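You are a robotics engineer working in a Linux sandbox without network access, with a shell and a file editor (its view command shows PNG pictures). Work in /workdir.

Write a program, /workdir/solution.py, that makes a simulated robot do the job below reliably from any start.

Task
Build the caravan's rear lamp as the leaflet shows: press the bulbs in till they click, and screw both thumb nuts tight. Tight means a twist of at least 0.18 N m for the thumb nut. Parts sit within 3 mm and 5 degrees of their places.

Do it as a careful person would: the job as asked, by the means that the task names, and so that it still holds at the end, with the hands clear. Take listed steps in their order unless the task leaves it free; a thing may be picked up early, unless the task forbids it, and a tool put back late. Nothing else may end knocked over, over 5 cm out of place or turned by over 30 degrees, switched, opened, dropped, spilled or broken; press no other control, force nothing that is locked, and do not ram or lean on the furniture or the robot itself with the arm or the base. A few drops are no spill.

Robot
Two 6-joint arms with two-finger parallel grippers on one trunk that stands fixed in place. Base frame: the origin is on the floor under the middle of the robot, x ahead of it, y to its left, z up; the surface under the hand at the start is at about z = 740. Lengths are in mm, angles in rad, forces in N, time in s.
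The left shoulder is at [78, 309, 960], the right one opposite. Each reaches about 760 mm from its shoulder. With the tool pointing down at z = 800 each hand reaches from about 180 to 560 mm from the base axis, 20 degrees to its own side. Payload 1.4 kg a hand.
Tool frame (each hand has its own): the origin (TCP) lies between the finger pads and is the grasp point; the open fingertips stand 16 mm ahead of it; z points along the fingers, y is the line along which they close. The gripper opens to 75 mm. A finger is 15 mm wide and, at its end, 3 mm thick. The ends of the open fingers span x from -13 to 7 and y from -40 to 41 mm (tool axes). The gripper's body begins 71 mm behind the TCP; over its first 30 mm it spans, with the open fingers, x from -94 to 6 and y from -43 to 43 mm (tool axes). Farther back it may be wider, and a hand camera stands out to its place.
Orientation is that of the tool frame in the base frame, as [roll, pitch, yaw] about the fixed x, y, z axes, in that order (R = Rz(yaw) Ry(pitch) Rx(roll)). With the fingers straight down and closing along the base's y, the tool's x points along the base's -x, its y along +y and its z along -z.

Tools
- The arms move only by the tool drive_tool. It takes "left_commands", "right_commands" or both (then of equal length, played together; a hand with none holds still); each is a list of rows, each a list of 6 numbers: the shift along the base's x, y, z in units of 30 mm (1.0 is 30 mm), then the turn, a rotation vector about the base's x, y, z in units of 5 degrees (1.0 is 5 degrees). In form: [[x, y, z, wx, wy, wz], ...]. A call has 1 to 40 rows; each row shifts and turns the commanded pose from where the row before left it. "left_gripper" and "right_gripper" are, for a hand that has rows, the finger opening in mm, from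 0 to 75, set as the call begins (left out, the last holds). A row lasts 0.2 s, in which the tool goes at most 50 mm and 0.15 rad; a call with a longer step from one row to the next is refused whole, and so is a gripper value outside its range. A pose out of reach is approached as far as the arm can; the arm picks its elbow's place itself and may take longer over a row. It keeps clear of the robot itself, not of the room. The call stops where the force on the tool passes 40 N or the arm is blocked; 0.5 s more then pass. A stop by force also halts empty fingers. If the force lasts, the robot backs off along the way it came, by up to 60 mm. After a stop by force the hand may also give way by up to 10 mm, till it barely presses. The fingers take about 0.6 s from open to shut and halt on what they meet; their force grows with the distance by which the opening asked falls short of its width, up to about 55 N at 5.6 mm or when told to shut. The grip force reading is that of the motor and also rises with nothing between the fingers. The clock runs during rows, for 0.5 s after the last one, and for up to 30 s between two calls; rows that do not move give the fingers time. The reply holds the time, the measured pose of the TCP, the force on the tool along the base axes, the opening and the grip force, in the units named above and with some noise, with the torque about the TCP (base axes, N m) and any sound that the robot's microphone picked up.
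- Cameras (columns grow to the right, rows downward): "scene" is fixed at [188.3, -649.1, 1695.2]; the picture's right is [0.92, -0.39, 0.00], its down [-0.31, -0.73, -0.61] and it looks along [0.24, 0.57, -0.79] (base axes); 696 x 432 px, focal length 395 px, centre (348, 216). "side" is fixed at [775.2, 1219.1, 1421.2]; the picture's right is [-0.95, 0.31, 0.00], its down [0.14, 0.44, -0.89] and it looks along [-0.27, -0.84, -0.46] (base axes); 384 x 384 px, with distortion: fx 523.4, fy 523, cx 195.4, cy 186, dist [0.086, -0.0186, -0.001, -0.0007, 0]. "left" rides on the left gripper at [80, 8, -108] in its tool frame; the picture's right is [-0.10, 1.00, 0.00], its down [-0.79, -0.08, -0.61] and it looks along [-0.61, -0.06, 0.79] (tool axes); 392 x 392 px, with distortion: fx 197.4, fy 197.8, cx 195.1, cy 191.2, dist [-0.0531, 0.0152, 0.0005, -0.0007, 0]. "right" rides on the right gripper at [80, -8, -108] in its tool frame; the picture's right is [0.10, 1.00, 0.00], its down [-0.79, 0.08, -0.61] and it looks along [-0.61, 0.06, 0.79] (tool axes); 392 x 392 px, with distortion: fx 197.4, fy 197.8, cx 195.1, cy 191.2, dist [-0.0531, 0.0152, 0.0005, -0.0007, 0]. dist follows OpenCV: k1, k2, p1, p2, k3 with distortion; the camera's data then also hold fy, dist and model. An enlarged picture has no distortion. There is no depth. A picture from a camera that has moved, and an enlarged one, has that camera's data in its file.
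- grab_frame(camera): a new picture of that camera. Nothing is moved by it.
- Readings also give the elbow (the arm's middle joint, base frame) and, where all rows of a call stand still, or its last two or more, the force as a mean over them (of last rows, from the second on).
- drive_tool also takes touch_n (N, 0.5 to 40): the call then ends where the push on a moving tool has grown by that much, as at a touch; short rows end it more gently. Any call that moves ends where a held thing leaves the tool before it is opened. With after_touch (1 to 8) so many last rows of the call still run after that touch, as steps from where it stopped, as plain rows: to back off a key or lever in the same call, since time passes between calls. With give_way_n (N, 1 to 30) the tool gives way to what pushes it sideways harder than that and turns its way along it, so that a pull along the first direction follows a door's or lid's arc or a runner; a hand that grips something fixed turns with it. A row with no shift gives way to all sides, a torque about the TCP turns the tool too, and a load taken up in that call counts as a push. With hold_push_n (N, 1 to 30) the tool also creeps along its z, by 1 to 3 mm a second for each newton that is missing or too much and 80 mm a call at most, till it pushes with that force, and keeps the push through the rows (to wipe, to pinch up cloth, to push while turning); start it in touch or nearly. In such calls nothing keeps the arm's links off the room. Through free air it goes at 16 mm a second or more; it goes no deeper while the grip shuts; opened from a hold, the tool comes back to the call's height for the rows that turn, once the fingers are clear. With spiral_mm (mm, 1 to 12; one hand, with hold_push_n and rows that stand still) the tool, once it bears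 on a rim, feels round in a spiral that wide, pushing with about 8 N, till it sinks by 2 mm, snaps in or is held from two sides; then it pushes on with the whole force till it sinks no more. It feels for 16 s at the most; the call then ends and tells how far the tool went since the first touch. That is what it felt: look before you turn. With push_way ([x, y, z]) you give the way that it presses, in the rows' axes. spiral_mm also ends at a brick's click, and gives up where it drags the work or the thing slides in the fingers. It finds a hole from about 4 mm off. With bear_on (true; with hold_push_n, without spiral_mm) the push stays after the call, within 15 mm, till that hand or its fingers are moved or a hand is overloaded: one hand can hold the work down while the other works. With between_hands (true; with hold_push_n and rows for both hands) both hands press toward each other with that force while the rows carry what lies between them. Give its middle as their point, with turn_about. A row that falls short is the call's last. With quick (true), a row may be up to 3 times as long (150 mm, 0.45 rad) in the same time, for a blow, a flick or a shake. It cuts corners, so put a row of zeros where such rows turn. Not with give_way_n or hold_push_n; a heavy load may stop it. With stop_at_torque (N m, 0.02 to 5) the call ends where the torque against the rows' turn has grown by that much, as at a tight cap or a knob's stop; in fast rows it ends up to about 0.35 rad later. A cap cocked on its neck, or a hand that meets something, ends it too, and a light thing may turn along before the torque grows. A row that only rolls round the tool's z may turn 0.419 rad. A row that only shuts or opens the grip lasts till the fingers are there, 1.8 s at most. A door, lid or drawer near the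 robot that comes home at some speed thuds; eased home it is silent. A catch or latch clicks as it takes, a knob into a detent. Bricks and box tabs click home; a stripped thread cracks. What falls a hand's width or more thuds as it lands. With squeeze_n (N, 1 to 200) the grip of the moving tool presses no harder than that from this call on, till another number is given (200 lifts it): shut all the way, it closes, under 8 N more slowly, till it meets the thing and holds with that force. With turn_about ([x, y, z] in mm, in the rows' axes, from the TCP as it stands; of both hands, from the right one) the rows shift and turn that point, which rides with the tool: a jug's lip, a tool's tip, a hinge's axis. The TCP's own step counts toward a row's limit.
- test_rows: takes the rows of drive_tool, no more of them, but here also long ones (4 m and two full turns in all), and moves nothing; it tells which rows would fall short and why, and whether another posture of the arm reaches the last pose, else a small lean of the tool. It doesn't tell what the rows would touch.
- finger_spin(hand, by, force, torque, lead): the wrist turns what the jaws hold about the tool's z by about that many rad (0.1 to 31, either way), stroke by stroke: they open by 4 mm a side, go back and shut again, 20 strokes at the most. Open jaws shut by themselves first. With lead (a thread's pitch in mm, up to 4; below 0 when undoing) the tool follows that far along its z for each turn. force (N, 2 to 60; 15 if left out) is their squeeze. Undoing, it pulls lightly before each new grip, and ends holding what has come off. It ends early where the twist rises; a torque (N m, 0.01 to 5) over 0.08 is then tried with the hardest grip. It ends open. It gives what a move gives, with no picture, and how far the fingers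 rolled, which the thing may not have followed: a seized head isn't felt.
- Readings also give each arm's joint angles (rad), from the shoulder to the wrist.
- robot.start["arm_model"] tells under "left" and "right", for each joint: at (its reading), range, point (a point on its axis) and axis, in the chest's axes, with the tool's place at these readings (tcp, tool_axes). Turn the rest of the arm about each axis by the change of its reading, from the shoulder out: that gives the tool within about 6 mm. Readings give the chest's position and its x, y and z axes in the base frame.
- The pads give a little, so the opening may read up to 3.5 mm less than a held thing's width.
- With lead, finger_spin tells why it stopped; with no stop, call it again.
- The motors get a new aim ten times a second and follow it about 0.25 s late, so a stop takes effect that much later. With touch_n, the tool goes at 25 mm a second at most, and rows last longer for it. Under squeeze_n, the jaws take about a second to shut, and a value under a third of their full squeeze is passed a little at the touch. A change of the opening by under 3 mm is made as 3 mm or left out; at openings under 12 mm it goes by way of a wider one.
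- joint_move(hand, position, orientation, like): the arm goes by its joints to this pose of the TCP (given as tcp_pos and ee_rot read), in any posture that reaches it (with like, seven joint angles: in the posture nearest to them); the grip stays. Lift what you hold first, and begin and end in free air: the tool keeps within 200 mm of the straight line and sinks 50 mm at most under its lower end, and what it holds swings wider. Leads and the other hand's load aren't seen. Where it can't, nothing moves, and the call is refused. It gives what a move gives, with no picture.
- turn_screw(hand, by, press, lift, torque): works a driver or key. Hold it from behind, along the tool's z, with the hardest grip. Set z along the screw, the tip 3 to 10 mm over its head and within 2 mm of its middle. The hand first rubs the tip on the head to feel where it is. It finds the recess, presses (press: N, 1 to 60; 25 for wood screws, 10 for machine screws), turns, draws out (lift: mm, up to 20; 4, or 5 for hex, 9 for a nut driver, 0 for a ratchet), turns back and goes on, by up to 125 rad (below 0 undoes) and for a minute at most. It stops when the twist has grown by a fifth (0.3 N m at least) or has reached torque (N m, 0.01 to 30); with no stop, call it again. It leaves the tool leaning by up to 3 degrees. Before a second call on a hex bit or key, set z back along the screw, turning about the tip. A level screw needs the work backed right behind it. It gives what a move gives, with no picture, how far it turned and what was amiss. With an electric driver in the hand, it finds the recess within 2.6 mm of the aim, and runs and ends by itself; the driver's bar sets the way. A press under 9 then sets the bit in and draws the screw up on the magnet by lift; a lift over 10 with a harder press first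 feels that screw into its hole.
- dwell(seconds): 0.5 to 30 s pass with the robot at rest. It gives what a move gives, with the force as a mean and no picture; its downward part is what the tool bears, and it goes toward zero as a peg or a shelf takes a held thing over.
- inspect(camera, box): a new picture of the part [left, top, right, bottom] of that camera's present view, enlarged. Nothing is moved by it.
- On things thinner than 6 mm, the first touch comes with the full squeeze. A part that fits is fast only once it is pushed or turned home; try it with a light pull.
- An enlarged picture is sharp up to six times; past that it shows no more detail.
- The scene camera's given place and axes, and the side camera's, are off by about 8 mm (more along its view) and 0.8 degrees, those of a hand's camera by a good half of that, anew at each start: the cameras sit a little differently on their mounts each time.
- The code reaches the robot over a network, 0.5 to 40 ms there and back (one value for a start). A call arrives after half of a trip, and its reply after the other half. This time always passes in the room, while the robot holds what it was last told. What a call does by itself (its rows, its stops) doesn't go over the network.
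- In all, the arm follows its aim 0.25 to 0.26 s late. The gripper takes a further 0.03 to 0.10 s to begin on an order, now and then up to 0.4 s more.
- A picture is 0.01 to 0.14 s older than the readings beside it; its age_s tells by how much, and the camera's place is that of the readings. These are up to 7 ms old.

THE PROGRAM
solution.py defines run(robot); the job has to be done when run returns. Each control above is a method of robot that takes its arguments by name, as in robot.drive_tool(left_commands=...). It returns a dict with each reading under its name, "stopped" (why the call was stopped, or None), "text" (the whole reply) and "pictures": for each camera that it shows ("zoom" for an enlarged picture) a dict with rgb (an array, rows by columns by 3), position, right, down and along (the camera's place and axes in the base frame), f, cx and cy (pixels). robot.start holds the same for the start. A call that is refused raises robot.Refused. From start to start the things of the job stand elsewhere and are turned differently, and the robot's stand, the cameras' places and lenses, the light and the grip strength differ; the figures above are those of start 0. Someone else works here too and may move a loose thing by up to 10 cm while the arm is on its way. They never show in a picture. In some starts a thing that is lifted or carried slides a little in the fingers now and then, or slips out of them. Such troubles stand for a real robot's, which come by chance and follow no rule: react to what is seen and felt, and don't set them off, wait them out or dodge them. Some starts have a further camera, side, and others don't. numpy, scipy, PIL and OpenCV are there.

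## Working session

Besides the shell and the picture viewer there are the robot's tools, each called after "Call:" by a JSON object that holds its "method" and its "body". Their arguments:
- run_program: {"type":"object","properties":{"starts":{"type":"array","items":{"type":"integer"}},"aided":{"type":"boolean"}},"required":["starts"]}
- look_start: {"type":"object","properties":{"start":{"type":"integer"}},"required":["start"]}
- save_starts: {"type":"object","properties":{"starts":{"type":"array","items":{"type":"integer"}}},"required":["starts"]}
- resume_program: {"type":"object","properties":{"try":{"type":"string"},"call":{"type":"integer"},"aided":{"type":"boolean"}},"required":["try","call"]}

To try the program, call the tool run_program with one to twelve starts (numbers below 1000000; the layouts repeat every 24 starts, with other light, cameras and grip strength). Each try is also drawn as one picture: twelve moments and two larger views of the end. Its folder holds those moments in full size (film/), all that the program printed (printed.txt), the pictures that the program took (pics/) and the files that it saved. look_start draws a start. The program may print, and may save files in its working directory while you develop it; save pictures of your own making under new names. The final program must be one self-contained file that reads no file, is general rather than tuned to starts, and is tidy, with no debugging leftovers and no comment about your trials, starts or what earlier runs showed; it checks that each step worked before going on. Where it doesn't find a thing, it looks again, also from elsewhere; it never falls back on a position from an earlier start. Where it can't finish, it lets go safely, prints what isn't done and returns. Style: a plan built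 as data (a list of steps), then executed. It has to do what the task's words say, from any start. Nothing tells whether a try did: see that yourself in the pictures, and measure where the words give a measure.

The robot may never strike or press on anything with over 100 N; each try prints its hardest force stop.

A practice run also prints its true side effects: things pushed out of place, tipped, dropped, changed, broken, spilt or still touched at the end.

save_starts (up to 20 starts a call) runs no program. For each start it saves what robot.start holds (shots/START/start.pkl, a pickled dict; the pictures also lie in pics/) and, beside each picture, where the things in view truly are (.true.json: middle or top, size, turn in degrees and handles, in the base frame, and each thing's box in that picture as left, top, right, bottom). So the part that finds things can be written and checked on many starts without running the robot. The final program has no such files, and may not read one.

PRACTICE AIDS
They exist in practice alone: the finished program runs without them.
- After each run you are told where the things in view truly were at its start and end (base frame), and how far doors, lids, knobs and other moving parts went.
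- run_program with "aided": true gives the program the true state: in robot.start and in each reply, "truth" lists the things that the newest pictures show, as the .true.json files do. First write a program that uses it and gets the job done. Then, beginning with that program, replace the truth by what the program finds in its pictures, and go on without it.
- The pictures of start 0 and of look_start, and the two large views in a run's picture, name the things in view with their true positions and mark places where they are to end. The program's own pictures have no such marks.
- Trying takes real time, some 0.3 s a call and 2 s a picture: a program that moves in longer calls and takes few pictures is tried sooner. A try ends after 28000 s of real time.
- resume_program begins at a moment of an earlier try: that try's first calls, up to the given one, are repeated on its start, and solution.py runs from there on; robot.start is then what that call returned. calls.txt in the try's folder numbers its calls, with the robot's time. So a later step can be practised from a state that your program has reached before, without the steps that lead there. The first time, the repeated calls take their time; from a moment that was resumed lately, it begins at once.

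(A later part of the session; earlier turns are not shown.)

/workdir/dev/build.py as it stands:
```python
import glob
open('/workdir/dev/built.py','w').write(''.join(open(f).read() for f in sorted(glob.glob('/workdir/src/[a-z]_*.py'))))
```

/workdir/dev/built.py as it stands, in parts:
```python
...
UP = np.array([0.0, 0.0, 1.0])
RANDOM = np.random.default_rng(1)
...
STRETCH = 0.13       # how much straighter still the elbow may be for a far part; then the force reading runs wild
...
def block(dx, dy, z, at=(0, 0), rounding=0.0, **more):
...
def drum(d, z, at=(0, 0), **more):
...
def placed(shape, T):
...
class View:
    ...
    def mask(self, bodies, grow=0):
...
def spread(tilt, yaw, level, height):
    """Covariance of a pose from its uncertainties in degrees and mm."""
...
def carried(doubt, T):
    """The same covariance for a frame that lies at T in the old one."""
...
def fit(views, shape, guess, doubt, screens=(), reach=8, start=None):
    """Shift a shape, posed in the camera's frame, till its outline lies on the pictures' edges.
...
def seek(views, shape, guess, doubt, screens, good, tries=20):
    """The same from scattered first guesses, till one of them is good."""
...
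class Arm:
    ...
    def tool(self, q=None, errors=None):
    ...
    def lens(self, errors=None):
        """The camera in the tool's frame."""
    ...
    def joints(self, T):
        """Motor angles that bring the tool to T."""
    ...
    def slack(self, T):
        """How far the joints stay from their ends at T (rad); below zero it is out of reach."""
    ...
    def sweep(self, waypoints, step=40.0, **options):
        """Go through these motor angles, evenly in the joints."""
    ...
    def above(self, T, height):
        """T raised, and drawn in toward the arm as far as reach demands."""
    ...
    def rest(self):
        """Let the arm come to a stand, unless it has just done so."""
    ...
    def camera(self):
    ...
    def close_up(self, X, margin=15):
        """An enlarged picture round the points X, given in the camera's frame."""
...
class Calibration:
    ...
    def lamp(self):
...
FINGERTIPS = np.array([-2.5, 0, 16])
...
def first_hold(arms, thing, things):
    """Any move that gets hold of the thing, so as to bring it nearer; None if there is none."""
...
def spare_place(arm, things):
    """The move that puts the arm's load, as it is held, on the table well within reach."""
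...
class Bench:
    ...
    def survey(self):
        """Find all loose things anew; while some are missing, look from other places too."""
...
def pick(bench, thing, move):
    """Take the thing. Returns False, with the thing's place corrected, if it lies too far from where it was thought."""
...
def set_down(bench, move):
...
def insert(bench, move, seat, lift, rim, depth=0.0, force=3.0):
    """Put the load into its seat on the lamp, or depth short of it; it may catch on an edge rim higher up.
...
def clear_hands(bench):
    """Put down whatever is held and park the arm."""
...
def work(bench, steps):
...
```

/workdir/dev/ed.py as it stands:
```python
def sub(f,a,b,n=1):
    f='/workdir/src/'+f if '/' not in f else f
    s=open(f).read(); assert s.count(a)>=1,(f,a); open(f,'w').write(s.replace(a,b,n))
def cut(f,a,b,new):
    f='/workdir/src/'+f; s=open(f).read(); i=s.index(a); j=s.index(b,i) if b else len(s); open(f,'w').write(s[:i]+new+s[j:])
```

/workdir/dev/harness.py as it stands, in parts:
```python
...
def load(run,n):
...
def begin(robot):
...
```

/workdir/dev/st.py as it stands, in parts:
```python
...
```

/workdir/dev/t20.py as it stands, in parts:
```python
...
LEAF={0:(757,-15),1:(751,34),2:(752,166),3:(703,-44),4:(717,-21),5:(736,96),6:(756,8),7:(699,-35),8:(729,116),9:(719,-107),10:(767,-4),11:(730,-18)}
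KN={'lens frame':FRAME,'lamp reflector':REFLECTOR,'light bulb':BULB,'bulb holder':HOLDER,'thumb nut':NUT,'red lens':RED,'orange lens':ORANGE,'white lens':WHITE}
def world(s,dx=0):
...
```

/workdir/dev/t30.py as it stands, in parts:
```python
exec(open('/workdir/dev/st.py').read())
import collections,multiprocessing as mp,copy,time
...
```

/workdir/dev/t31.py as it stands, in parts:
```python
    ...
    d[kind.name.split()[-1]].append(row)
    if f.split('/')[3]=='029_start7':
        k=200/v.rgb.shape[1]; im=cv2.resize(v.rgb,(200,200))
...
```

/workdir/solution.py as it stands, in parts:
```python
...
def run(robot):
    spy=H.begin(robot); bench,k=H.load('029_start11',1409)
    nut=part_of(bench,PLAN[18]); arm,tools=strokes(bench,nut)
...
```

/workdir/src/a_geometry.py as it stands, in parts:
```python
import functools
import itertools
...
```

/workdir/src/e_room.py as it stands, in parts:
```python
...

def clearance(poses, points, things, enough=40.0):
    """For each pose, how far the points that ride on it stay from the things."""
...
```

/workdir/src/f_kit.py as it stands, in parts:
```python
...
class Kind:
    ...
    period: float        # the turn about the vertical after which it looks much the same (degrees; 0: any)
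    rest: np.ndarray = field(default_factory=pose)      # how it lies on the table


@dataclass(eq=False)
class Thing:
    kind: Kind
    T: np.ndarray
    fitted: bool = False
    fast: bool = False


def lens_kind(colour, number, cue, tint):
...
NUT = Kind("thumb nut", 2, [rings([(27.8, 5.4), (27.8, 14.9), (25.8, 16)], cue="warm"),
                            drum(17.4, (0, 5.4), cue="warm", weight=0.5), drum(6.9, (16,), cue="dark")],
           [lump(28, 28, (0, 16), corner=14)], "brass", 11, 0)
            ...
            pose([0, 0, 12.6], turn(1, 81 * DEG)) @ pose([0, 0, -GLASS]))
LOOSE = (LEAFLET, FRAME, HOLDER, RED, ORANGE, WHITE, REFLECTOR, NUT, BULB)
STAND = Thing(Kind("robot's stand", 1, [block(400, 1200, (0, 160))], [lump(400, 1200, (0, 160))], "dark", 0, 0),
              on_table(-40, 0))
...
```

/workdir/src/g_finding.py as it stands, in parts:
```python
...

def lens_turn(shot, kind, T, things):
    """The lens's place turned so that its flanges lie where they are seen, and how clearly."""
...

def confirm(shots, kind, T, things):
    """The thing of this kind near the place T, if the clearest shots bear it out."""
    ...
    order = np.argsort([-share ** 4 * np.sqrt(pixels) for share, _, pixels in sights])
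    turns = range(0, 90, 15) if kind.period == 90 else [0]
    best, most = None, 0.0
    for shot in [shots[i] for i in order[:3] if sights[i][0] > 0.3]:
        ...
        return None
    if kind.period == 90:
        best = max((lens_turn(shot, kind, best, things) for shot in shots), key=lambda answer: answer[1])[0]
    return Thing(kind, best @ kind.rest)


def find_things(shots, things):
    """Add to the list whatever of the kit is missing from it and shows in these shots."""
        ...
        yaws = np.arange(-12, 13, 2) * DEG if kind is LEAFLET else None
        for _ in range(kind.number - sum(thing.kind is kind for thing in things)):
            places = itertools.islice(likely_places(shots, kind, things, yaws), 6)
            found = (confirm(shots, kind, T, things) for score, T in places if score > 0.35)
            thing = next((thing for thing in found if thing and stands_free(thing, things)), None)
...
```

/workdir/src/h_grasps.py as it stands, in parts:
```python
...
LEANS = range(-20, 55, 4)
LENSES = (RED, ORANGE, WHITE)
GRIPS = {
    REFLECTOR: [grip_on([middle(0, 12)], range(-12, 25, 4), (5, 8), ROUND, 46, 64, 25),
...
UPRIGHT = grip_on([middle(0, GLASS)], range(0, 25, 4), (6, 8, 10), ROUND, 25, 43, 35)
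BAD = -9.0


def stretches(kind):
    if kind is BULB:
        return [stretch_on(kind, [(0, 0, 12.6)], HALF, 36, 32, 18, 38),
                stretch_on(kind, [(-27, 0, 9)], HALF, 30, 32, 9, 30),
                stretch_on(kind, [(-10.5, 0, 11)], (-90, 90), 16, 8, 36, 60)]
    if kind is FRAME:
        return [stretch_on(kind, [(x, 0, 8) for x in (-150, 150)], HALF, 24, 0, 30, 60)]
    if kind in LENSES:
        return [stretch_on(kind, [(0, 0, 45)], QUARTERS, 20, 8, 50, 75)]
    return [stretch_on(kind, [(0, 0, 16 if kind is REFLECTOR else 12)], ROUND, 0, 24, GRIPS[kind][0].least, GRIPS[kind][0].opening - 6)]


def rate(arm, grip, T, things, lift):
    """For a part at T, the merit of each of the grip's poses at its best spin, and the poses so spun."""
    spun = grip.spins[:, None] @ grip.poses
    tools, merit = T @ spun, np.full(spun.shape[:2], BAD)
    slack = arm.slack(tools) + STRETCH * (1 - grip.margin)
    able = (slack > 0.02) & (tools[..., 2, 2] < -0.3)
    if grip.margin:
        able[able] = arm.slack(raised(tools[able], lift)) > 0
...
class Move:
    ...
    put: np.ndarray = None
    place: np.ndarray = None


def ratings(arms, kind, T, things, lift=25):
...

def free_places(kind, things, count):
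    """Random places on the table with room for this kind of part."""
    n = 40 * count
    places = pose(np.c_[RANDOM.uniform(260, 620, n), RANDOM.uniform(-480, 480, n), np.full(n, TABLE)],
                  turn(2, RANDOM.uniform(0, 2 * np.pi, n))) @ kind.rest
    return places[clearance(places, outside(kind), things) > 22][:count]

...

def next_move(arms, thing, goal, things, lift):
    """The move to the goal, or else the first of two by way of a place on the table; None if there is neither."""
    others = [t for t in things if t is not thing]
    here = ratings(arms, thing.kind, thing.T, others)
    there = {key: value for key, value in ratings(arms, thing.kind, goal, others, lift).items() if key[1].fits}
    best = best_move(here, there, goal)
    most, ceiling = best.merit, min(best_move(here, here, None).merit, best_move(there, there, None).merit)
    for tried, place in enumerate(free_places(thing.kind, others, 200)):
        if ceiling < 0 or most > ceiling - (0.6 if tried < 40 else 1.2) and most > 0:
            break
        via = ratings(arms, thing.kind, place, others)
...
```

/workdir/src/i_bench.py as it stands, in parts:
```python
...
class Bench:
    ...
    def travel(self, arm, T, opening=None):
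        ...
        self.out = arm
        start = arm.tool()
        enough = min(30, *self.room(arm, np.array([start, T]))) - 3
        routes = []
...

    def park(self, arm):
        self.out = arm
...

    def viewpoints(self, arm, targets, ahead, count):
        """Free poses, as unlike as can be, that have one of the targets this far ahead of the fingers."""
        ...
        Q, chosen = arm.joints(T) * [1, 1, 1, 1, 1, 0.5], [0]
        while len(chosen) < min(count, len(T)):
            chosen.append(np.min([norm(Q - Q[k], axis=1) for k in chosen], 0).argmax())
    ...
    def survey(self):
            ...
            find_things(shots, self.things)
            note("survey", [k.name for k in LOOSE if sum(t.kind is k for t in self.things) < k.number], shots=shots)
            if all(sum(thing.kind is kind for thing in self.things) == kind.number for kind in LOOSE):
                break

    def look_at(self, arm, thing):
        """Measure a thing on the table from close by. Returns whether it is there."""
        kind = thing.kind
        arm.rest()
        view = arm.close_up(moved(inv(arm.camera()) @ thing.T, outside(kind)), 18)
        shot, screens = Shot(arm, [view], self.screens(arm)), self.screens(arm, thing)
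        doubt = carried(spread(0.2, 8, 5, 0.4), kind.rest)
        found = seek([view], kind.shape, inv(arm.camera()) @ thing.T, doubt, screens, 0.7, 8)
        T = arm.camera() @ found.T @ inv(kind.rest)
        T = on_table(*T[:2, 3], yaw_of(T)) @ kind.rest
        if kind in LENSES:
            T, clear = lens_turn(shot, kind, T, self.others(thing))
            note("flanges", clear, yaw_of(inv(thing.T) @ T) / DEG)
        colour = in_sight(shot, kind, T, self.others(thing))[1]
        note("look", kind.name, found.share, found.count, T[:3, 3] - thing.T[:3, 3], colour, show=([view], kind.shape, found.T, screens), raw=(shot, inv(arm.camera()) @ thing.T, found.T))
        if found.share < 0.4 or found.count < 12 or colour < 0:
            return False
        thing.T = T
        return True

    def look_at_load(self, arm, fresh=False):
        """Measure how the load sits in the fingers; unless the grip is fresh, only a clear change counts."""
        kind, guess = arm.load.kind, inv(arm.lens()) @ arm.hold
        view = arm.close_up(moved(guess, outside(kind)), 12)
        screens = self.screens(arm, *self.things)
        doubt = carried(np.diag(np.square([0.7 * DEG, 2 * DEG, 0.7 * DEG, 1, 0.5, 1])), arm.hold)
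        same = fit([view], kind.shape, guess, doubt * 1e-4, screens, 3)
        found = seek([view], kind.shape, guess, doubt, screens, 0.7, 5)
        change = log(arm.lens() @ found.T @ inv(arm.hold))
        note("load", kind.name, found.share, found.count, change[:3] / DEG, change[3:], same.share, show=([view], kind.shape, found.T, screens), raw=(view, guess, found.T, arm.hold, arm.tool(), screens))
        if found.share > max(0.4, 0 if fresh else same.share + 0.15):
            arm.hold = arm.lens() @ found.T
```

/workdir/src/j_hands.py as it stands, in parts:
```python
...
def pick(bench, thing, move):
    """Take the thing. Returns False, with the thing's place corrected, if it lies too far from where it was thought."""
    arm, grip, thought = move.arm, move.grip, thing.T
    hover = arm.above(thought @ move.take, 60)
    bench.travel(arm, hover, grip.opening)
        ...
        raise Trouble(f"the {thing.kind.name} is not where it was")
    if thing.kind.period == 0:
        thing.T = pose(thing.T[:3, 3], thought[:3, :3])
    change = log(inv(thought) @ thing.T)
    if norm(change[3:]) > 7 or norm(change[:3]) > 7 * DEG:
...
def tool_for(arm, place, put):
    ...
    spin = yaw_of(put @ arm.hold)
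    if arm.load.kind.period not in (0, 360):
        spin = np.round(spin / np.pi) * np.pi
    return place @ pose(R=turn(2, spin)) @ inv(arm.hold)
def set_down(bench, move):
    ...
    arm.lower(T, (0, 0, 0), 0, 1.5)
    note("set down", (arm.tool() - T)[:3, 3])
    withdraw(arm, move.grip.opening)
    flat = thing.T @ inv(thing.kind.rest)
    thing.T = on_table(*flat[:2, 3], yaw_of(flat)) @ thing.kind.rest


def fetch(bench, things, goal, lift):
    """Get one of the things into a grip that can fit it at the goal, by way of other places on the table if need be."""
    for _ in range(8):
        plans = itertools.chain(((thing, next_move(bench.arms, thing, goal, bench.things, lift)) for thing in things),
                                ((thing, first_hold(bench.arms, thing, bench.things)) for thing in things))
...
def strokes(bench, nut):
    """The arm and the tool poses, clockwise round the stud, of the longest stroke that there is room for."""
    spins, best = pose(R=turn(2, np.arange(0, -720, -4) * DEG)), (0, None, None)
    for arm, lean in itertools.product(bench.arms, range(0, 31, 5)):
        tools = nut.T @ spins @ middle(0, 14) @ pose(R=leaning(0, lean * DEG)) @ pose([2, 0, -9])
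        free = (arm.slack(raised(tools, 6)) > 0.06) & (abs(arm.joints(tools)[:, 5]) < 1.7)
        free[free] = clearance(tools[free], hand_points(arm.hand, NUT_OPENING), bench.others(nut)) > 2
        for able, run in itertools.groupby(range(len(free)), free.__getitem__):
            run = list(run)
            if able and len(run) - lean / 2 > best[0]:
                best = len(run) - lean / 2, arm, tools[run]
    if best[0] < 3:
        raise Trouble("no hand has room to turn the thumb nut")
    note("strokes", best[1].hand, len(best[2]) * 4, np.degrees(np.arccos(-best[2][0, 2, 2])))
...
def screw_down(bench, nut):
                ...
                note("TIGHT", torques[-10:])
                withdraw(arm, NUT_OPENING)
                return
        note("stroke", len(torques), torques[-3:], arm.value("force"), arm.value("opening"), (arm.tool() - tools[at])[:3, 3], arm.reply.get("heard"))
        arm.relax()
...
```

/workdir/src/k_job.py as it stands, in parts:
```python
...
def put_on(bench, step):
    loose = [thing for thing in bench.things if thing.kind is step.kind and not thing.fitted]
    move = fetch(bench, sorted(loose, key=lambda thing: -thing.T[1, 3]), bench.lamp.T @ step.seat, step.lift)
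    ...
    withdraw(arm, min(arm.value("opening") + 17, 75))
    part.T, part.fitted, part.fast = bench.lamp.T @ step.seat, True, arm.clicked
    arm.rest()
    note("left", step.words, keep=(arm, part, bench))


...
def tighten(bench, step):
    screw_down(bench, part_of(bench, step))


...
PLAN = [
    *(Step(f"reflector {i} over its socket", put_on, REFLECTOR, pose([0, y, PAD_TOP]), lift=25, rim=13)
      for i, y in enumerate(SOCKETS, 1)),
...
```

View /tmp/m.png

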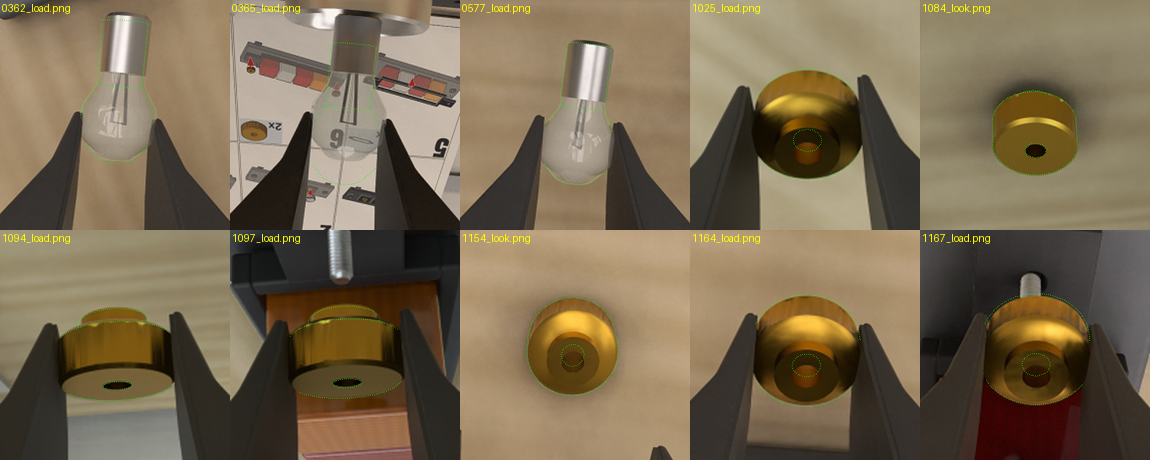

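```bash
cd /workdir && cp -r src src_bak2 && PYTHONPATH=dev python - <<'EOF'
from ed import *
# ---- kit
sub('a_geometry.py','import functools','import copy\nimport functools')
sub('f_kit.py','''    rest: np.ndarray = field(default_factory=pose)      # how it lies on the table
''','''    rest: np.ndarray = field(default_factory=pose)      # how it lies on the table
    righter: object = None                              # if it has fallen over: the kind that is one move nearer upright

    @functools.cached_property
    def outline(self):
        """The shape for pictures with any background."""
        shape = [copy.copy(solid) for solid in self.shape]
        for solid in shape:
            solid.cue, solid.glossy = solid.cue and "any", False
        return shape
''')
sub('f_kit.py','''                            drum(17.4, (0, 5.4), cue="warm", weight=0.5), drum(6.9, (16,), cue="dark")],''',
'''                        drum(17.4, (0, 5.4), cue="warm", weight=0.5), *(drum(6.9, (z,), cue="any") for z in (0, 16))],''')
sub('f_kit.py','''LOOSE = (''','''LENSES = (RED, ORANGE, WHITE)
LOOSE = (''')
sub('h_grasps.py','LENSES = (RED, ORANGE, WHITE)\n','')
sub('f_kit.py','[block(400, 1200, (0, 160))], [lump(400, 1200, (0, 160))]','[block(400, 1200, (0, 160))], [lump(440, 1200, (0, 180))]')
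s=open('src/f_kit.py').read().rstrip('\n')+'''


def fallen(righter, axis, tilt):
    """The kind as it lies when tilted so about one of its axes."""
    R = turn(axis, tilt * DEG)
    X = np.vstack([solid.points + [0, 0, up * solid.rounding] @ R for solid in righter.shape for up in (-1, 1)]) @ R.T
    middle = R @ righter.lumps[0][0]
    period = 360 if tilt < 180 else 180 * (righter.shape[0].glossy)
    return replace(righter, rest=pose([-middle[0], -middle[1], -X[:, 2].min()], R), period=period, righter=righter)


def ways_to_lie(kind):
    if kind in LENSES:
        side = fallen(kind, 0, 86)
        return [kind, side, fallen(side, 0, 180), fallen(kind, 1, 90)]
    if kind in (NUT, REFLECTOR):
        side = fallen(kind, 1, 90)
        return [kind, side, fallen(side, 1, 180)]
    return [kind]


WAYS = {kind.name: ways_to_lie(kind) for kind in LOOSE}


'''
open('src/f_kit.py','w').write(s)

# ---- finding
cut('g_finding.py','def lens_turn','def confirm','''def lens_ways(shot, kind, T, things):
    """The ways in which a lens may lie where its body is seen at T, each with how clearly its flanges show so."""
    screens, flat = shot.screens(things), T @ inv(kind.rest)
    for way, quarter in itertools.product(WAYS[kind.name], range(4)):
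        P = flat @ pose(R=turn(2, quarter * np.pi / 2)) @ way.rest
        C, hits = inv(shot.camera) @ P, -60.0 * bool(way.righter)
        for view in shot.views:
            flanges = view.mask(placed(kind.shape[1:], C)) & ~view.mask(screens + placed(LENS_BODY, C), 1)
            hits += shot.tint(view, kind.tint)[flanges].sum() * (C[2, 3] / view.f) ** 2
        yield hits, way, P


''')
sub('g_finding.py','''    turns = range(0, 90, 15) if kind.period == 90 else [0]
''','''    turns = range(0, 90, 15) if kind in LENSES else first_turns(kind)
''')
sub('g_finding.py','''    if kind.period == 90:
        best = max((lens_turn(shot, kind, best, things) for shot in shots), key=lambda answer: answer[1])[0]
    return Thing(kind, best @ kind.rest)
''','''    if kind in LENSES:
        return Thing(*max((way for shot in shots for way in lens_ways(shot, kind, best, things) if way[1] is kind),
                          key=lambda way: way[0])[1:])
    return Thing(kind, best @ kind.rest)
''')
sub('g_finding.py','def confirm(','''def first_turns(kind):
    """The turns about the vertical from which to fit a part that may have fallen any way (degrees)."""
    return range(0, max(kind.period, 1), 30) if kind.righter else [0]


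def confirm(''')
sub('g_finding.py','sum(thing.kind is kind for thing in things)):','count(kind, things)):')
sub('g_finding.py','''found = (confirm(shots, kind, T, things) for score, T in places if score > 0.35)''',
'''ways = [kind] if kind in LENSES else WAYS[kind.name]
            found = (confirm(shots, way, T, things) for score, T in places if score > 0.35 for way in ways)''')
sub('g_finding.py','def find_things(','''def count(kind, things):
    return sum(thing.kind.name == kind.name for thing in things)


def find_things(''')

# ---- grasps
sub('h_grasps.py','''BAD = -9.0
''','''BAD = -9.0


def righting_grip(kind):
    """Grips that close along the axis about which a fallen part has to be turned."""
    part = WAYS[kind.name][0]
    usual, leans = GRIPS[part][0], range(-180, 180, 2)
    if part not in LENSES:
        grip = grip_on([middle(0, 11)], leans, (5, 8), ROUND, usual.most - 3, usual.opening, usual.squeeze, False)
    else:
        across_flanges = abs(kind.rest[2, 0]) > 0.5
        grip = grip_on([middle(0, 31, 0 if across_flanges else 90)], range(-60, 61, 2) if across_flanges else leans,
                       (0,), HALF, 56, usual.opening, usual.squeeze, False)
    return replace(grip, cost=0 * grip.cost)


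GRIPS.update({kind: [righting_grip(kind)] for ways in WAYS.values() for kind in ways[1:]})
''')
sub('h_grasps.py','''def stretches(kind):
''','''def stretches(kind):
    if kind.righter:
        return []
''')
sub('h_grasps.py','''    place: np.ndarray = None
''','''    place: np.ndarray = None
    rights: bool = False
''')
sub('h_grasps.py','''    others = [t for t in things if t is not thing]
    here = ratings(arms, thing.kind, thing.T, others)
''','''    others = [t for t in things if t is not thing]
    here = ratings(arms, thing.kind, thing.T, others)
    if thing.kind.righter:
        places = free_places(thing.kind.righter, others, 60)
        best = max((best_move(here, ratings(arms, thing.kind, place, others), place) for place in places),
                   key=lambda move: move.merit)
        return replace(best, rights=True) if best.merit > -1 else None
''')
sub('h_grasps.py','''    """The move to the goal, or else the first of two by way of a place on the table; None if there is neither."""''',
'''    """The move that rights the part, takes it to the goal, or is the first of two by way of a place on the table."""''')
sub('h_grasps.py','def free_places(kind, things, count):','def free_places(kind, things, number):')
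sub('h_grasps.py','n = 40 * count','n = 40 * number')
sub('h_grasps.py','> 22][:count]','> 22][:number]')

# ---- bench
sub('e_room.py','def clearance(poses, points, things, enough=40.0)','def clearance(poses, points, things, enough=50.0)')
cut('i_bench.py','        start = arm.tool()\n        enough','    def park','''        ends = np.array([arm.tool(), T])
        at_ends, routes = self.room(arm, ends), []
        plenty = 45 if arm.load and arm.load.kind is FRAME else 30
        for rise, fall in ((0, 0), (50, 0), (0, 50), (50, 50), (110, 50), (50, 110), (110, 110), (180, 110), (180, 180)):
            stops = [arm.joints(arm.above(P, up) if up else P) for P, up in zip(ends[[0, 0, 1, 1]], (0, rise, fall, 0))]
            way = arm.tool(np.vstack([np.linspace(a, b, 30) for a, b in zip(stops, stops[1:])]))
            swing = norm((way[:, None] - ends)[..., :3, :] * [100, 100, 100, 1], axis=(2, 3))
            need = np.minimum((at_ends - 3 + swing / 4).min(1), plenty)
            routes.append(((self.room(arm, way) - need).min(), stops))
            if routes[-1][0] >= 0:
                break
        spare, stops = max(routes, key=lambda route: route[0])
        note("travel", len(routes), spare, at_ends)
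        arm.sweep([np.clip(q, LOW, HIGH) for q in stops[1:]], grip=opening)

''')
sub('i_bench.py','def viewpoints(self, arm, targets, ahead, count):','def viewpoints(self, arm, targets, ahead, number):')
sub('i_bench.py','min(count, len(T))','min(number, len(T))')
sub('i_bench.py','''[k.name for k in LOOSE if sum(t.kind is k for t in self.things) < k.number]''','''[k.name for k in LOOSE if count(k, self.things) < k.number]''')
sub('i_bench.py','''all(sum(thing.kind is kind for thing in self.things) == kind.number for kind in LOOSE)''','''all(count(kind, self.things) == kind.number for kind in LOOSE)''')
cut('i_bench.py','    def look_at(self',None,'''    def look_at(self, arm, thing):
        """Measure a thing on the table from close by, and how it lies. Returns whether it is there."""
        kind, eye = thing.kind, inv(arm.camera())
        arm.rest()
        view = arm.close_up(moved(eye @ thing.T, outside(kind)), 18)
        shot = Shot(arm, [view], self.screens(arm))
        found = measure(shot, thing, self.others(thing))
        note("look", kind.name, found and (WAYS[kind.name].index(found[0]), found[1][:3, 3] - thing.T[:3, 3]),
             show=([view], kind.shape, inv(shot.camera) @ (found[1] if found else thing.T), self.screens(arm, thing)),
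             raw=(shot, WAYS[kind.name].index(kind), thing.T))
        if found:
            thing.kind, thing.T = found
        return bool(found)

    def look_at_load(self, arm, fresh=False):
        """Measure how the load sits in the fingers; unless the grip is fresh, only a clear change counts."""
        kind, eye = arm.load.kind, inv(arm.lens())
        view = arm.close_up(moved(eye @ arm.hold, outside(kind)), 18)
        screens, play = self.screens(arm, arm.load), np.diag(np.square([0.7 * DEG, 2 * DEG, 0.7 * DEG, 1, 0.5, 1]))
        slides = [pose(-arm.tool()[2, :3] * [way, 0, way]) for way in (0, 4, 8, 12, 16)]
        slides += [pose([0, 0, 8], turn(1, angle * DEG)) @ pose([0, 0, -8]) for angle in (-24, -12, 12, 24)]
        still, *slid = (fit([view], kind.outline, eye @ slide @ arm.hold, carried(2 * play, slide @ arm.hold), screens, 12)
                        for slide in slides)
        best = max(slid, key=lambda found: found.share)
        if best.share > max(0.7, still.share + 0.22):
            note("SLID", best.share, still.share, log(arm.lens() @ best.T @ inv(arm.hold))[3:])
            arm.hold, fresh = arm.lens() @ best.T, True
        guess, doubt = eye @ arm.hold, carried(play, arm.hold)
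        same = fit([view], kind.shape, guess, doubt * 1e-4, screens, 3)
        found = seek([view], kind.shape, guess, doubt, screens, 0.7, 5)
        change = log(arm.lens() @ found.T @ inv(arm.hold))
        note("load", kind.name, found.share, found.count, change[:3] / DEG, change[3:], same.share, still.share, show=([view], kind.shape, found.T, screens), raw=(view, guess, found.T, arm.hold, arm.tool(), screens))
        if found.share > max(0.4, 0 if fresh else same.share + 0.15):
            arm.hold = arm.lens() @ found.T

    def in_place(self, arm, thing, proud=0.0):
        """Whether a part is seen in its place on the lamp, or up to proud above it: from here, or else from elsewhere."""
        for T in (None, *self.viewpoints(arm, thing.T[None, :3, 3], (90, 150), 3)):
            if T is not None:
                self.travel(arm, T)
            arm.rest()
            C = inv(arm.camera()) @ thing.T
            view, screens = arm.close_up(moved(C, outside(thing.kind))), self.screens(arm, thing)
            found = max((fit([view], thing.kind.outline, C @ pose([0, 0, up]), spread(0.7, 1.5, 1, 2), screens, 12)
                         for up in (0, 3, 6)), key=lambda found: found.share)
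            off = log(inv(C) @ found.T)
            note("placed", thing.kind.name, found.share, found.count, off[3:], show=([view], thing.kind.outline, found.T, screens))
            if found.share > 0.55 and found.count > 25 and norm(off[3:5]) < 3 and off[5] < proud + 3:
                return True
        return False


''')
s=open('src/g_finding.py').read()
s=s.replace('def count(','''def measure(shot, thing, things):
    """From a close shot, the way in which a thing lies on the table and its pose; None if it is not there."""
    kind, screens, ways = thing.kind, shot.screens(things), []
    flat = thing.T @ inv(kind.rest)
    for way in [kind] if kind.shape[0].glossy else WAYS[kind.name]:
        doubt = carried(spread(0.2, 8, 5, 0.4), way.rest)
        for angle in [0] if way is kind and not kind.righter else first_turns(way):
            guess = inv(shot.camera) @ flat @ pose(R=turn(2, angle * DEG)) @ way.rest
            found = seek(shot.views, way.shape, guess, doubt, screens, 0.7, 8 if way is kind and not angle else 1)
            T = shot.camera @ found.T @ inv(way.rest)
            T = on_table(*T[:2, 3], yaw_of(T)) @ way.rest
            if found.share > 0.4 and found.count > 12 and in_sight(shot, way, T, things)[1] > 0:
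                ways.append((found.share - 0.05 * (way is not kind), way, T))
    note("ways", [(WAYS[kind.name].index(w[1]), round(w[0], 2)) for w in sorted(ways, key=lambda w: -w[0])[:4]])
    if ways and kind.shape[0].glossy:
        ways = list(lens_ways(shot, kind, ways[0][2], things))
        note("flanges", [(WAYS[kind.name].index(w[1]), round(w[0])) for w in sorted(ways, key=lambda w: -w[0])[:5]])
    return max(ways, key=lambda way: way[0])[1:] if ways else None


def count(''')
open('src/g_finding.py','w').write(s)

# ---- hands
sub('j_hands.py','''    arm, grip, thought = move.arm, move.grip, thing.T
''','''    arm, grip, kind, thought = move.arm, move.grip, thing.kind, thing.T
''')
sub('j_hands.py','''    if thing.kind.period == 0:
        thing.T = pose(thing.T[:3, 3], thought[:3, :3])
''','''    if thing.kind is not kind:
        return False
    spins = thing.T @ grip.spins if kind.period != 360 else thing.T[None]
    thing.T = spins[norm(spins - thought, axis=(1, 2)).argmin()]
''')
sub('j_hands.py','''    if arm.load.kind.period not in (0, 360):
''','''    if arm.load.kind.shape[0].glossy or arm.load.kind is FRAME:
''')
cut('j_hands.py','''    note("set down"''','def fetch','''    note("set down", (arm.tool() - T)[:3, 3])
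    if norm((arm.tool() - T)[:3, 3]) > 15:
        raise Trouble(f"the {thing.kind.name} does not come down on the table")
    withdraw(arm, move.grip.opening)
    thing.T = move.place
    if move.rights:
        thing.kind = thing.kind.righter


''')
sub('j_hands.py','for _ in range(8):','for _ in range(14):')
cut('j_hands.py','    spins, best = pose','    if best[0] < 3','''    spins, best = pose(R=turn(2, np.arange(0, -720, -4) * DEG)), (0, None, None)
    for arm, lean in itertools.product(bench.arms, range(10, 31, 4)):
        tools = nut.T @ spins @ middle(0, 14) @ pose(R=leaning(0, lean * DEG)) @ pose([2, 0, -9])
        free = (arm.slack(raised(tools, 6)) > 0.06) & (abs(arm.joints(tools)[:, 5]) < 1.7)
        free[free] = clearance(tools[free], hand_points(arm.hand, NUT_OPENING), bench.others(nut)) > 5
        for able, run in itertools.groupby(range(len(free)), free.__getitem__):
            run = list(run)
            if able and len(run) - lean / 2 + 5 > best[0]:
                best = len(run) - lean / 2 + 5, arm, tools[run]
''')
sub('j_hands.py','''                withdraw(arm, NUT_OPENING)
                return
''','''                withdraw(arm, NUT_OPENING)
                return arm
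''')
# ---- job
sub('k_job.py','if thing.kind is step.kind and not thing.fitted]','if thing.kind.name == step.kind.name and not thing.fitted]')
sub('k_job.py','''    part.T, part.fitted, part.fast = bench.lamp.T @ step.seat, True, arm.clicked
    arm.rest()
    note("left", step.words, keep=(arm, part, bench))
''','''    part.T, part.fast = bench.lamp.T @ step.seat, arm.clicked
    part.fitted = bench.in_place(arm, part, step.short and 7)
    if not part.fitted:
        raise Trouble(f"the {part.kind.name} is not seen in its place")
''')
sub('k_job.py','''    screw_down(bench, part_of(bench, step))
''','''    nut = part_of(bench, step)
    if not bench.in_place(screw_down(bench, nut), nut):
        raise Trouble("the thumb nut is stiff but has not run down")
''')
EOF
python dev/build.py; cat > dev/t32.py <<'EOF'
exec(open('/workdir/dev/st.py').read())
import time
np.set_printoptions(precision=2,suppress=True)
for n,ws in WAYS.items():
    for w in ws[1:]:
        if n in('red lens','thumb nut','reflector'): print(n,w.period,w.rest[:3,3],ws.index(w.righter),len(GRIPS[w][0].poses))
built.note=lambda *a,**k: print(*a) if a[0]=='strokes' else None
for run in ('029_start5','029_start7','029_start9','029_start11'):
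    n=sorted(int(f.split('_')[-1][:-4]) for f in glob.glob(f'/workdir/runs/{run}/state_*'))[1]
    b=state(run,n); keep=list(b.things)
    b.things=[t for t in keep if t.kind in (BASE,LEAFLET,HOLDER,STAND.kind)]+[Thing(s.kind,b.lamp.T@s.seat,True) for s in PLAN if s.action is put_on]
    for i in (18,20): strokes(b,part_of(b,PLAN[i]))
    b.things=keep
    for kind in (NUT,REFLECTOR,RED):
        t=[t for t in keep if t.kind is kind][0]; T0=t.T
        for w in WAYS[kind.name][1:]:
            t.kind=w; t.T=T0@w.rest; t0=time.time(); m=next_move(b.arms,t,None,b.things,25)
            print(' ',kind.name,WAYS[kind.name].index(w),T0[:2,3].round(),m and (round(m.merit,2),m.arm.hand,*[round(np.degrees(np.arcsin(-P[2,0]))) for P in (t.T@m.take,m.place@m.put)]),round(time.time()-t0,1),end=';')
        t.kind,t.T=kind,T0; print()
EOF
python dev/t32.py
```

```text
red lens 360 [-0.   28.93 31.72] 0 180
red lens 180 [-0.   0.  57.6] 1 180
red lens 360 [-29.   -0.   27.8] 0 61
reflector 360 [-11.    -0.    22.65] 0 360
reflector 0 [-0.  -0.  22.2] 1 360
thumb nut 360 [-8.  -0.  13.9] 0 360
thumb nut 0 [-0. -0. 16.] 1 360
strokes left 196 10.000000000000012
strokes right 200 10.000000000000012
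  thumb nut 1 [397. 369.] None 3.6;  thumb nut 2 [397. 369.] None 2.0;
  reflector 1 [631. 373.] None 3.6;  reflector 2 [631. 373.] None 3.9;
  red lens 1 [534. 411.] (np.float64(2.49), 'left', 40, -46) 0.4;  red lens 2 [534. 411.] (np.float64(2.18), 'left', -38, 56) 0.5;  red lens 3 [534. 411.] None 0.4;
strokes left 200 10.000000000000012
strokes right 196 10.000000000000012
  thumb nut 1 [501. 403.] None 3.1;  thumb nut 2 [501. 403.] None 1.7;
  reflector 1 [535. 211.] None 3.4;  reflector 2 [535. 211.] None 2.8;
  red lens 1 [451. 292.] (np.float64(2.78), 'left', -36, 50) 0.3;  red lens 2 [451. 292.] (np.float64(2.71), 'left', -42, 52) 0.4;  red lens 3 [451. 292.] (np.float64(2.8), 'left', 48, -42) 0.4;
strokes left 200 10.000000000000012
strokes right 200 10.000000000000012
  thumb nut 1 [358. 130.] None 3.5;  thumb nut 2 [358. 130.] None 1.8;
  reflector 1 [606. 459.] None 3.6;  reflector 2 [606. 459.] None 3.2;
  red lens 1 [ 514. -322.] (np.float64(2.62), 'right', -36, 50) 0.4;  red lens 2 [ 514. -322.] (np.float64(2.71), 'right', 48, -46) 0.5;  red lens 3 [ 514. -322.] (np.float64(2.74), 'right', 48, -42) 0.4;
strokes left 196 10.000000000000012
strokes right 200 10.000000000000012
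  thumb nut 1 [407. 155.] None 3.6;  thumb nut 2 [407. 155.] None 1.8;
  reflector 1 [567. 287.] None 3.2;  reflector 2 [567. 287.] None 3.2;
  red lens 1 [ 534. -333.] None 0.5;  red lens 2 [ 534. -333.] (np.float64(2.34), 'right', 44, -50) 0.5;  red lens 3 [ 534. -333.] None 0.4;
```

```bash
cd /workdir && PYTHONPATH=dev python - <<'EOF'
from ed import *
cut('h_grasps.py','def righting_grip','GRIPS.update','''def righting_grip(kind):
    """Grips that close along the axis about which a fallen part has to be turned."""
    part = WAYS[kind.name][0]
    usual = GRIPS[part][0]
    if part in LENSES:
        over_flanges = abs(kind.rest[2, 0]) > 0.5
        middles, depths = [middle(0, 31, 0 if over_flanges else 90)], (0,)
        leans = range(-60, 61, 2) if over_flanges else range(-180, 180, 2)
    else:
        middles, depths = [middle(x, z) for x in (-3, 0, 3) for z in (8, 12)], (10, 13)
        leans = [quarter + lean for quarter in QUARTERS for lean in (0, 20, *range(37, 54, 2), 70)]
    grip = grip_on(middles, leans, depths, ROUND if part.period == 0 else HALF, usual.most - 3, usual.opening, usual.squeeze, False)
    touch = moved(inv(grip.poses), [[0, 0, grip_z] for grip_z in np.linspace(-5, 5, 11) + middles[0][2, 3] + 2])
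    cover = ((abs(touch[..., 0] - FINGERTIPS[0]) < 7.5) & (touch[..., 2] < FINGERTIPS[2])).mean(1)
    return replace(grip, poses=grip.poses[cover > 0.5], cost=1 - cover[cover > 0.5])


''')
sub('h_grasps.py','''    slack = arm.slack(tools) + STRETCH * (1 - grip.margin)
    able = (slack > 0.02) & (tools[..., 2, 2] < -0.3)
''','''    able, slack = (tools[..., 2, 2] < -0.3) & (abs(tools[..., 2, 1]) < 0.6), np.zeros(merit.shape)
    slack[able] = arm.slack(tools[able]) + STRETCH * (1 - grip.margin)
    able = slack > 0.02
''')
cut('h_grasps.py','''        places = free_places(thing.kind.righter''','''    there = {key''','''        best = Move(BAD, None, None, None)
        for place in free_places(thing.kind.righter, others, 80):
            best = max(best, best_move(here, ratings(arms, thing.kind, place, others), place), key=lambda move: move.merit)
            if best.merit > 1.6:
                break
        return replace(best, rights=True) if best.merit > -1 else None
''')
EOF
python dev/build.py; sed -i 's/(round(m.merit,2),/(round(float(m.merit),2),/' dev/t32.py; python dev/t32.py | grep -v "strokes\|lens"
```

```text
reflector 360 [-11.    -0.    22.65] 0 532
reflector 0 [-0.  -0.  22.2] 1 532
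thumb nut 360 [-8.  -0.  13.9] 0 532
thumb nut 0 [-0. -0. 16.] 1 532
  thumb nut 1 [397. 369.] None 14.8;  thumb nut 2 [397. 369.] None 3.7;
  reflector 1 [631. 373.] None 15.6;  reflector 2 [631. 373.] (1.76, 'left', 51, -38) 0.3;
  thumb nut 1 [501. 403.] None 14.3;  thumb nut 2 [501. 403.] None 3.3;
  reflector 1 [535. 211.] None 12.7;  reflector 2 [535. 211.] (2.52, 'left', -41, 48) 0.3;
  thumb nut 1 [358. 130.] None 15.7;  thumb nut 2 [358. 130.] None 3.3;
  reflector 1 [606. 459.] None 12.3;  reflector 2 [606. 459.] (2.34, 'left', -37, 49) 0.3;
  thumb nut 1 [407. 155.] None 15.3;  thumb nut 2 [407. 155.] None 3.6;
  reflector 1 [567. 287.] None 14.6;  reflector 2 [567. 287.] (1.91, 'left', -45, 38) 0.2;
```

```bash
cd /workdir && PYTHONPATH=dev python - <<'EOF'
from ed import *
sub('h_grasps.py','for z in (8, 12)], (10, 13)','for z in (6.5, 12)], (10, 13)')
sub('h_grasps.py','[[0, 0, grip_z] for grip_z in np.linspace(-5, 5, 11) + middles[0][2, 3] + 2]','np.outer(np.arange(-5, 6) + (31 if part in LENSES else 10), UP)')
cut('h_grasps.py','''    if thing.kind.righter:
        best = Move''','''    there = {key''','')
sub('h_grasps.py','''    """The move that rights the part, takes it to the goal, or is the first of two by way of a place on the table."""
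''','''    """The move to the goal, or else the first of two by way of a place on the table; None if there is neither."""
    if thing.kind.righter:
        return righting_move(arms, thing, things)
''')
sub('h_grasps.py','def next_move(','''def chance_to_right(arms, kind, place, things):
    """The merit of the best grip from which a part lying there could be turned further toward upright."""
    if kind.righter is None:
        return np.inf
    grip = GRIPS[kind][0]
    up = (kind.righter.rest @ grip.spins[:, None] @ grip.poses)[..., 2, :3]
    apt = ((up[..., 2] < -0.64) & (abs(up[..., 1]) < 0.2) & (up[..., 0] < 0.68)).any(0)
    return max(rate(arm, grip, place, things, 25)[0][apt].max() for arm in arms)


def righting_move(arms, thing, things):
    """The move that turns a fallen part toward upright, or else brings it where that can be done; or None."""
    others, kind, best = [t for t in things if t is not thing], thing.kind, Move(BAD, None, None, None)
    here = ratings(arms, kind, thing.T, others)
    for lies in (kind.righter, kind):
        for place in free_places(lies, others, 50) if lies is kind or chance_to_right(arms, kind, thing.T, others) > -1 else ():
            move = best_move(here, ratings(arms, kind, place, others), place)
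            if move.merit > best.merit:
                move.merit, move.rights = min(move.merit, chance_to_right(arms, lies, place, others)), lies is not kind
                best = max(best, move, key=lambda move: move.merit)
            if best.merit > 1.6:
                break
        if best.merit > -1:
            return best
    return None


def next_move(''')
sub('/workdir/dev/t32.py','t.T=T0@w.rest','t.T=T0@pose(R=turn(2,RANDOM.uniform(0,6.3)))@w.rest')
sub('/workdir/dev/t32.py','m.arm.hand,','m.arm.hand,m.rights,')
EOF
python dev/build.py; python dev/t32.py | grep -v "strokes"
```

```text
red lens 360 [-0.   28.93 31.72] 0 180
red lens 180 [-0.   0.  57.6] 1 180
red lens 360 [-29.   -0.   27.8] 0 61
reflector 360 [-11.    -0.    22.65] 0 525
reflector 0 [-0.  -0.  22.2] 1 525
thumb nut 360 [-8.  -0.  13.9] 0 525
thumb nut 0 [-0. -0. 16.] 1 525
  thumb nut 1 [397. 369.] (2.31, 'left', True, 47, -43) 0.6;  thumb nut 2 [397. 369.] (1.69, 'left', True, -41, 49) 0.7;
  reflector 1 [631. 373.] (2.0, 'left', False, 19, 19) 2.1;  reflector 2 [631. 373.] (2.0, 'left', True, 43, -47) 0.6;
  red lens 1 [534. 411.] (2.48, 'left', True, 48, -38) 0.1;  red lens 2 [534. 411.] (1.83, 'left', False, 6, 6) 0.1;  red lens 3 [534. 411.] (2.22, 'left', True, 54, -36) 0.1;
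  thumb nut 1 [501. 403.] (2.01, 'left', True, 45, -45) 0.4;  thumb nut 2 [501. 403.] (1.69, 'left', True, -43, 47) 1.4;
  reflector 1 [535. 211.] (2.0, 'left', False, 0, 0) 0.4;  reflector 2 [535. 211.] (1.64, 'left', True, 49, -40) 0.7;
  red lens 1 [451. 292.] (2.44, 'left', True, 46, -40) 0.1;  red lens 2 [451. 292.] (2.0, 'left', True, -42, 52) 0.1;  red lens 3 [451. 292.] (2.46, 'left', True, 52, -38) 0.1;
  thumb nut 1 [358. 130.] (2.32, 'left', True, 47, -43) 1.1;  thumb nut 2 [358. 130.] (1.92, 'right', True, 47, -43) 0.8;
  reflector 1 [606. 459.] (2.0, 'left', False, -17, -17) 0.3;  reflector 2 [606. 459.] (2.0, 'left', True, -37, 52) 0.4;
  red lens 1 [ 514. -322.] (1.87, 'right', False, 24, 24) 0.1;  red lens 2 [ 514. -322.] (2.0, 'right', True, 52, -42) 0.2;  red lens 3 [ 514. -322.] None 0.2;
  thumb nut 1 [407. 155.] (1.92, 'right', False, 0, 0) 0.2;  thumb nut 2 [407. 155.] (1.92, 'left', True, -41, 49) 0.4;
  reflector 1 [567. 287.] (2.36, 'left', True, -41, 49) 0.3;  reflector 2 [567. 287.] (2.0, 'left', True, -39, 51) 1.1;
  red lens 1 [ 534. -333.] (1.82, 'right', False, -2, -2) 0.1;  red lens 2 [ 534. -333.] (1.6, 'right', False, 14, 14) 0.1;  red lens 3 [ 534. -333.] None 0.2;
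```

```bash
cd /workdir && PYTHONPATH=dev python - <<'EOF'
from ed import *
sub('h_grasps.py','range(-60, 61, 2) if over','range(-84, 85, 2) if over')
EOF
python dev/build.py; cat > dev/topple.py <<'EOF'
from built import *
from harness import note
def topple(bench,thing,target):
    for _ in range(6):
        others=bench.others(thing); here=ratings(bench.arms,target,thing.T,others); best=Move(BAD,None,None,None)
        for place in free_places(target,others,40):
            best=max(best,best_move(here,ratings(bench.arms,target,place,others),place),key=lambda m:m.merit)
        note('TOPPLE',thing.kind.name,best.merit)
        if best.merit<-1:
            m=first_hold(bench.arms,thing,bench.things)
            if pick(bench,thing,m): set_down(bench,spare_place(m.arm,bench.others()))
        elif pick(bench,thing,best):
            set_down(bench,best); thing.kind=target; bench.look_at(best.arm,thing); return
def right(bench,thing):
    for _ in range(8):
        if not thing.kind.righter: return
        m=next_move(bench.arms,thing,None,bench.things,25) or first_hold(bench.arms,thing,bench.things); note('RIGHT',thing.kind.name,m.merit,m.rights)
        if pick(bench,thing,m): set_down(bench,m if m.place is not None else spare_place(m.arm,bench.others())); bench.look_at(m.arm,thing)
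def attempt(f,*a):
    try: f(*a)
    except Trouble as t: note('TROUBLE',t); clear_hands(a[0]); a[0].survey()
def loose(bench,kind): return min([t for t in bench.things if t.kind.name==kind.name and not t.fitted],key=lambda t:norm(t.T[:2,3]-[400,0]))
EOF
cat > solution.py <<'EOF'
import sys; sys.path.insert(0,'/workdir/dev')
import harness as H
from topple import *
def run(robot):
    spy=H.begin(robot); bench,k=H.load('029_start11',1409)
    work(bench,PLAN[18:19])
    l=part_of(bench,PLAN[15]); note('IN PLACE',bench.in_place(bench.arms[0],l)); l.fitted=False
    for w in WAYS[NUT.name][1:]: attempt(topple,bench,loose(bench,NUT),w)
    bench.survey()
    note('FOUND',[(t.kind.name,t.T[:3,3]) for t in bench.things if not t.fitted])
    work(bench,PLAN[19:])
    try:
        l=loose(bench,RED); m=first_hold(bench.arms,l,bench.things); bench.travel(m.arm,m.arm.above(l.T@m.take,60)); bench.look_at(m.arm,l); right(bench,l)
    except Exception as e: note('TROUBLE',repr(e))
EOF
```

```text
(no output)
```

Call:
{"method": "resume_program", "body": {"try": "029_start11", "call": 1409}}

```text
start 11: the program crashed; ended at 4729 s after 1324 calls; force stops 0; side effects: none; picture: runs/032_start11/film.png
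truly, at the start (base frame, mm): lamp reflector middle [344.0, 43.0, 751.0], turned -34.0 degrees; orange lens middle [284.0, -373.0, 769.0], turned -163.0 degrees; lamp reflector middle [568.0, 288.0, 751.0], turned 76.0 degrees; red lens middle [532.0, 488.0, 769.0], turned 154.0 degrees; lamp reflector middle [403.0, -429.0, 751.0], turned -171.0 degrees; white lens middle [371.0, 292.0, 769.0], turned -30.0 degrees; lamp reflector middle [732.0, -311.0, 751.0], turned 27.0 degrees; red lens middle [534.0, -331.0, 769.0], turned 27.0 degrees; lens frame middle [639.0, 48.0, 746.0], turned -89.0 degrees; light bulb middle [732.0, -473.0, 751.0], turned 147.0 degrees; light bulb middle [434.0, -319.0, 751.0], turned -140.0 degrees; light bulb middle [566.0, -552.0, 751.0], turned -55.0 degrees; light bulb middle [630.0, -385.0, 751.0], turned -37.0 degrees; thumb nut middle [407.0, 156.0, 748.0], turned 159.0 degrees; thumb nut middle [535.0, 383.0, 748.0], turned 89.0 degrees; bulb holder middle [540.0, -455.0, 748.0], turned -90.0 degrees
truly, at the end (base frame, mm): orange lens middle [495.0, 43.0, 789.0], turned 89.0 degrees; red lens middle [495.0, -19.0, 789.0], turned 90.0 degrees; lamp reflector middle [495.0, -143.0, 776.0], turned -79.0 degrees; white lens middle [495.0, -81.0, 789.0], turned -90.0 degrees; red lens middle [419.0, -147.0, 777.0], turned 89.0 degrees; lens frame middle [496.0, -50.0, 770.0], turned -90.0 degrees; light bulb middle [495.0, -143.0, 788.0], turned 117.0 degrees; thumb nut middle [495.0, -210.0, 784.0], turned -104.0 degrees; thumb nut middle [495.0, 110.0, 784.0], turned -93.0 degrees; bulb holder middle [540.0, -455.0, 748.0], turned -90.0 degrees; rear lamp leaflet middle [826.0, -24.0, 873.0], turned -94.0 degrees
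Traceback (most recent call last):
  File "solution.py", line 11, in run
    work(bench,PLAN[19:])
    ~~~~^^^^^^^^^^^^^^^^^
  File "/workdir/dev/built.py", line 1717, in work
    raise Trouble(step.words)
built.Trouble: thumb nut 2 tight
```

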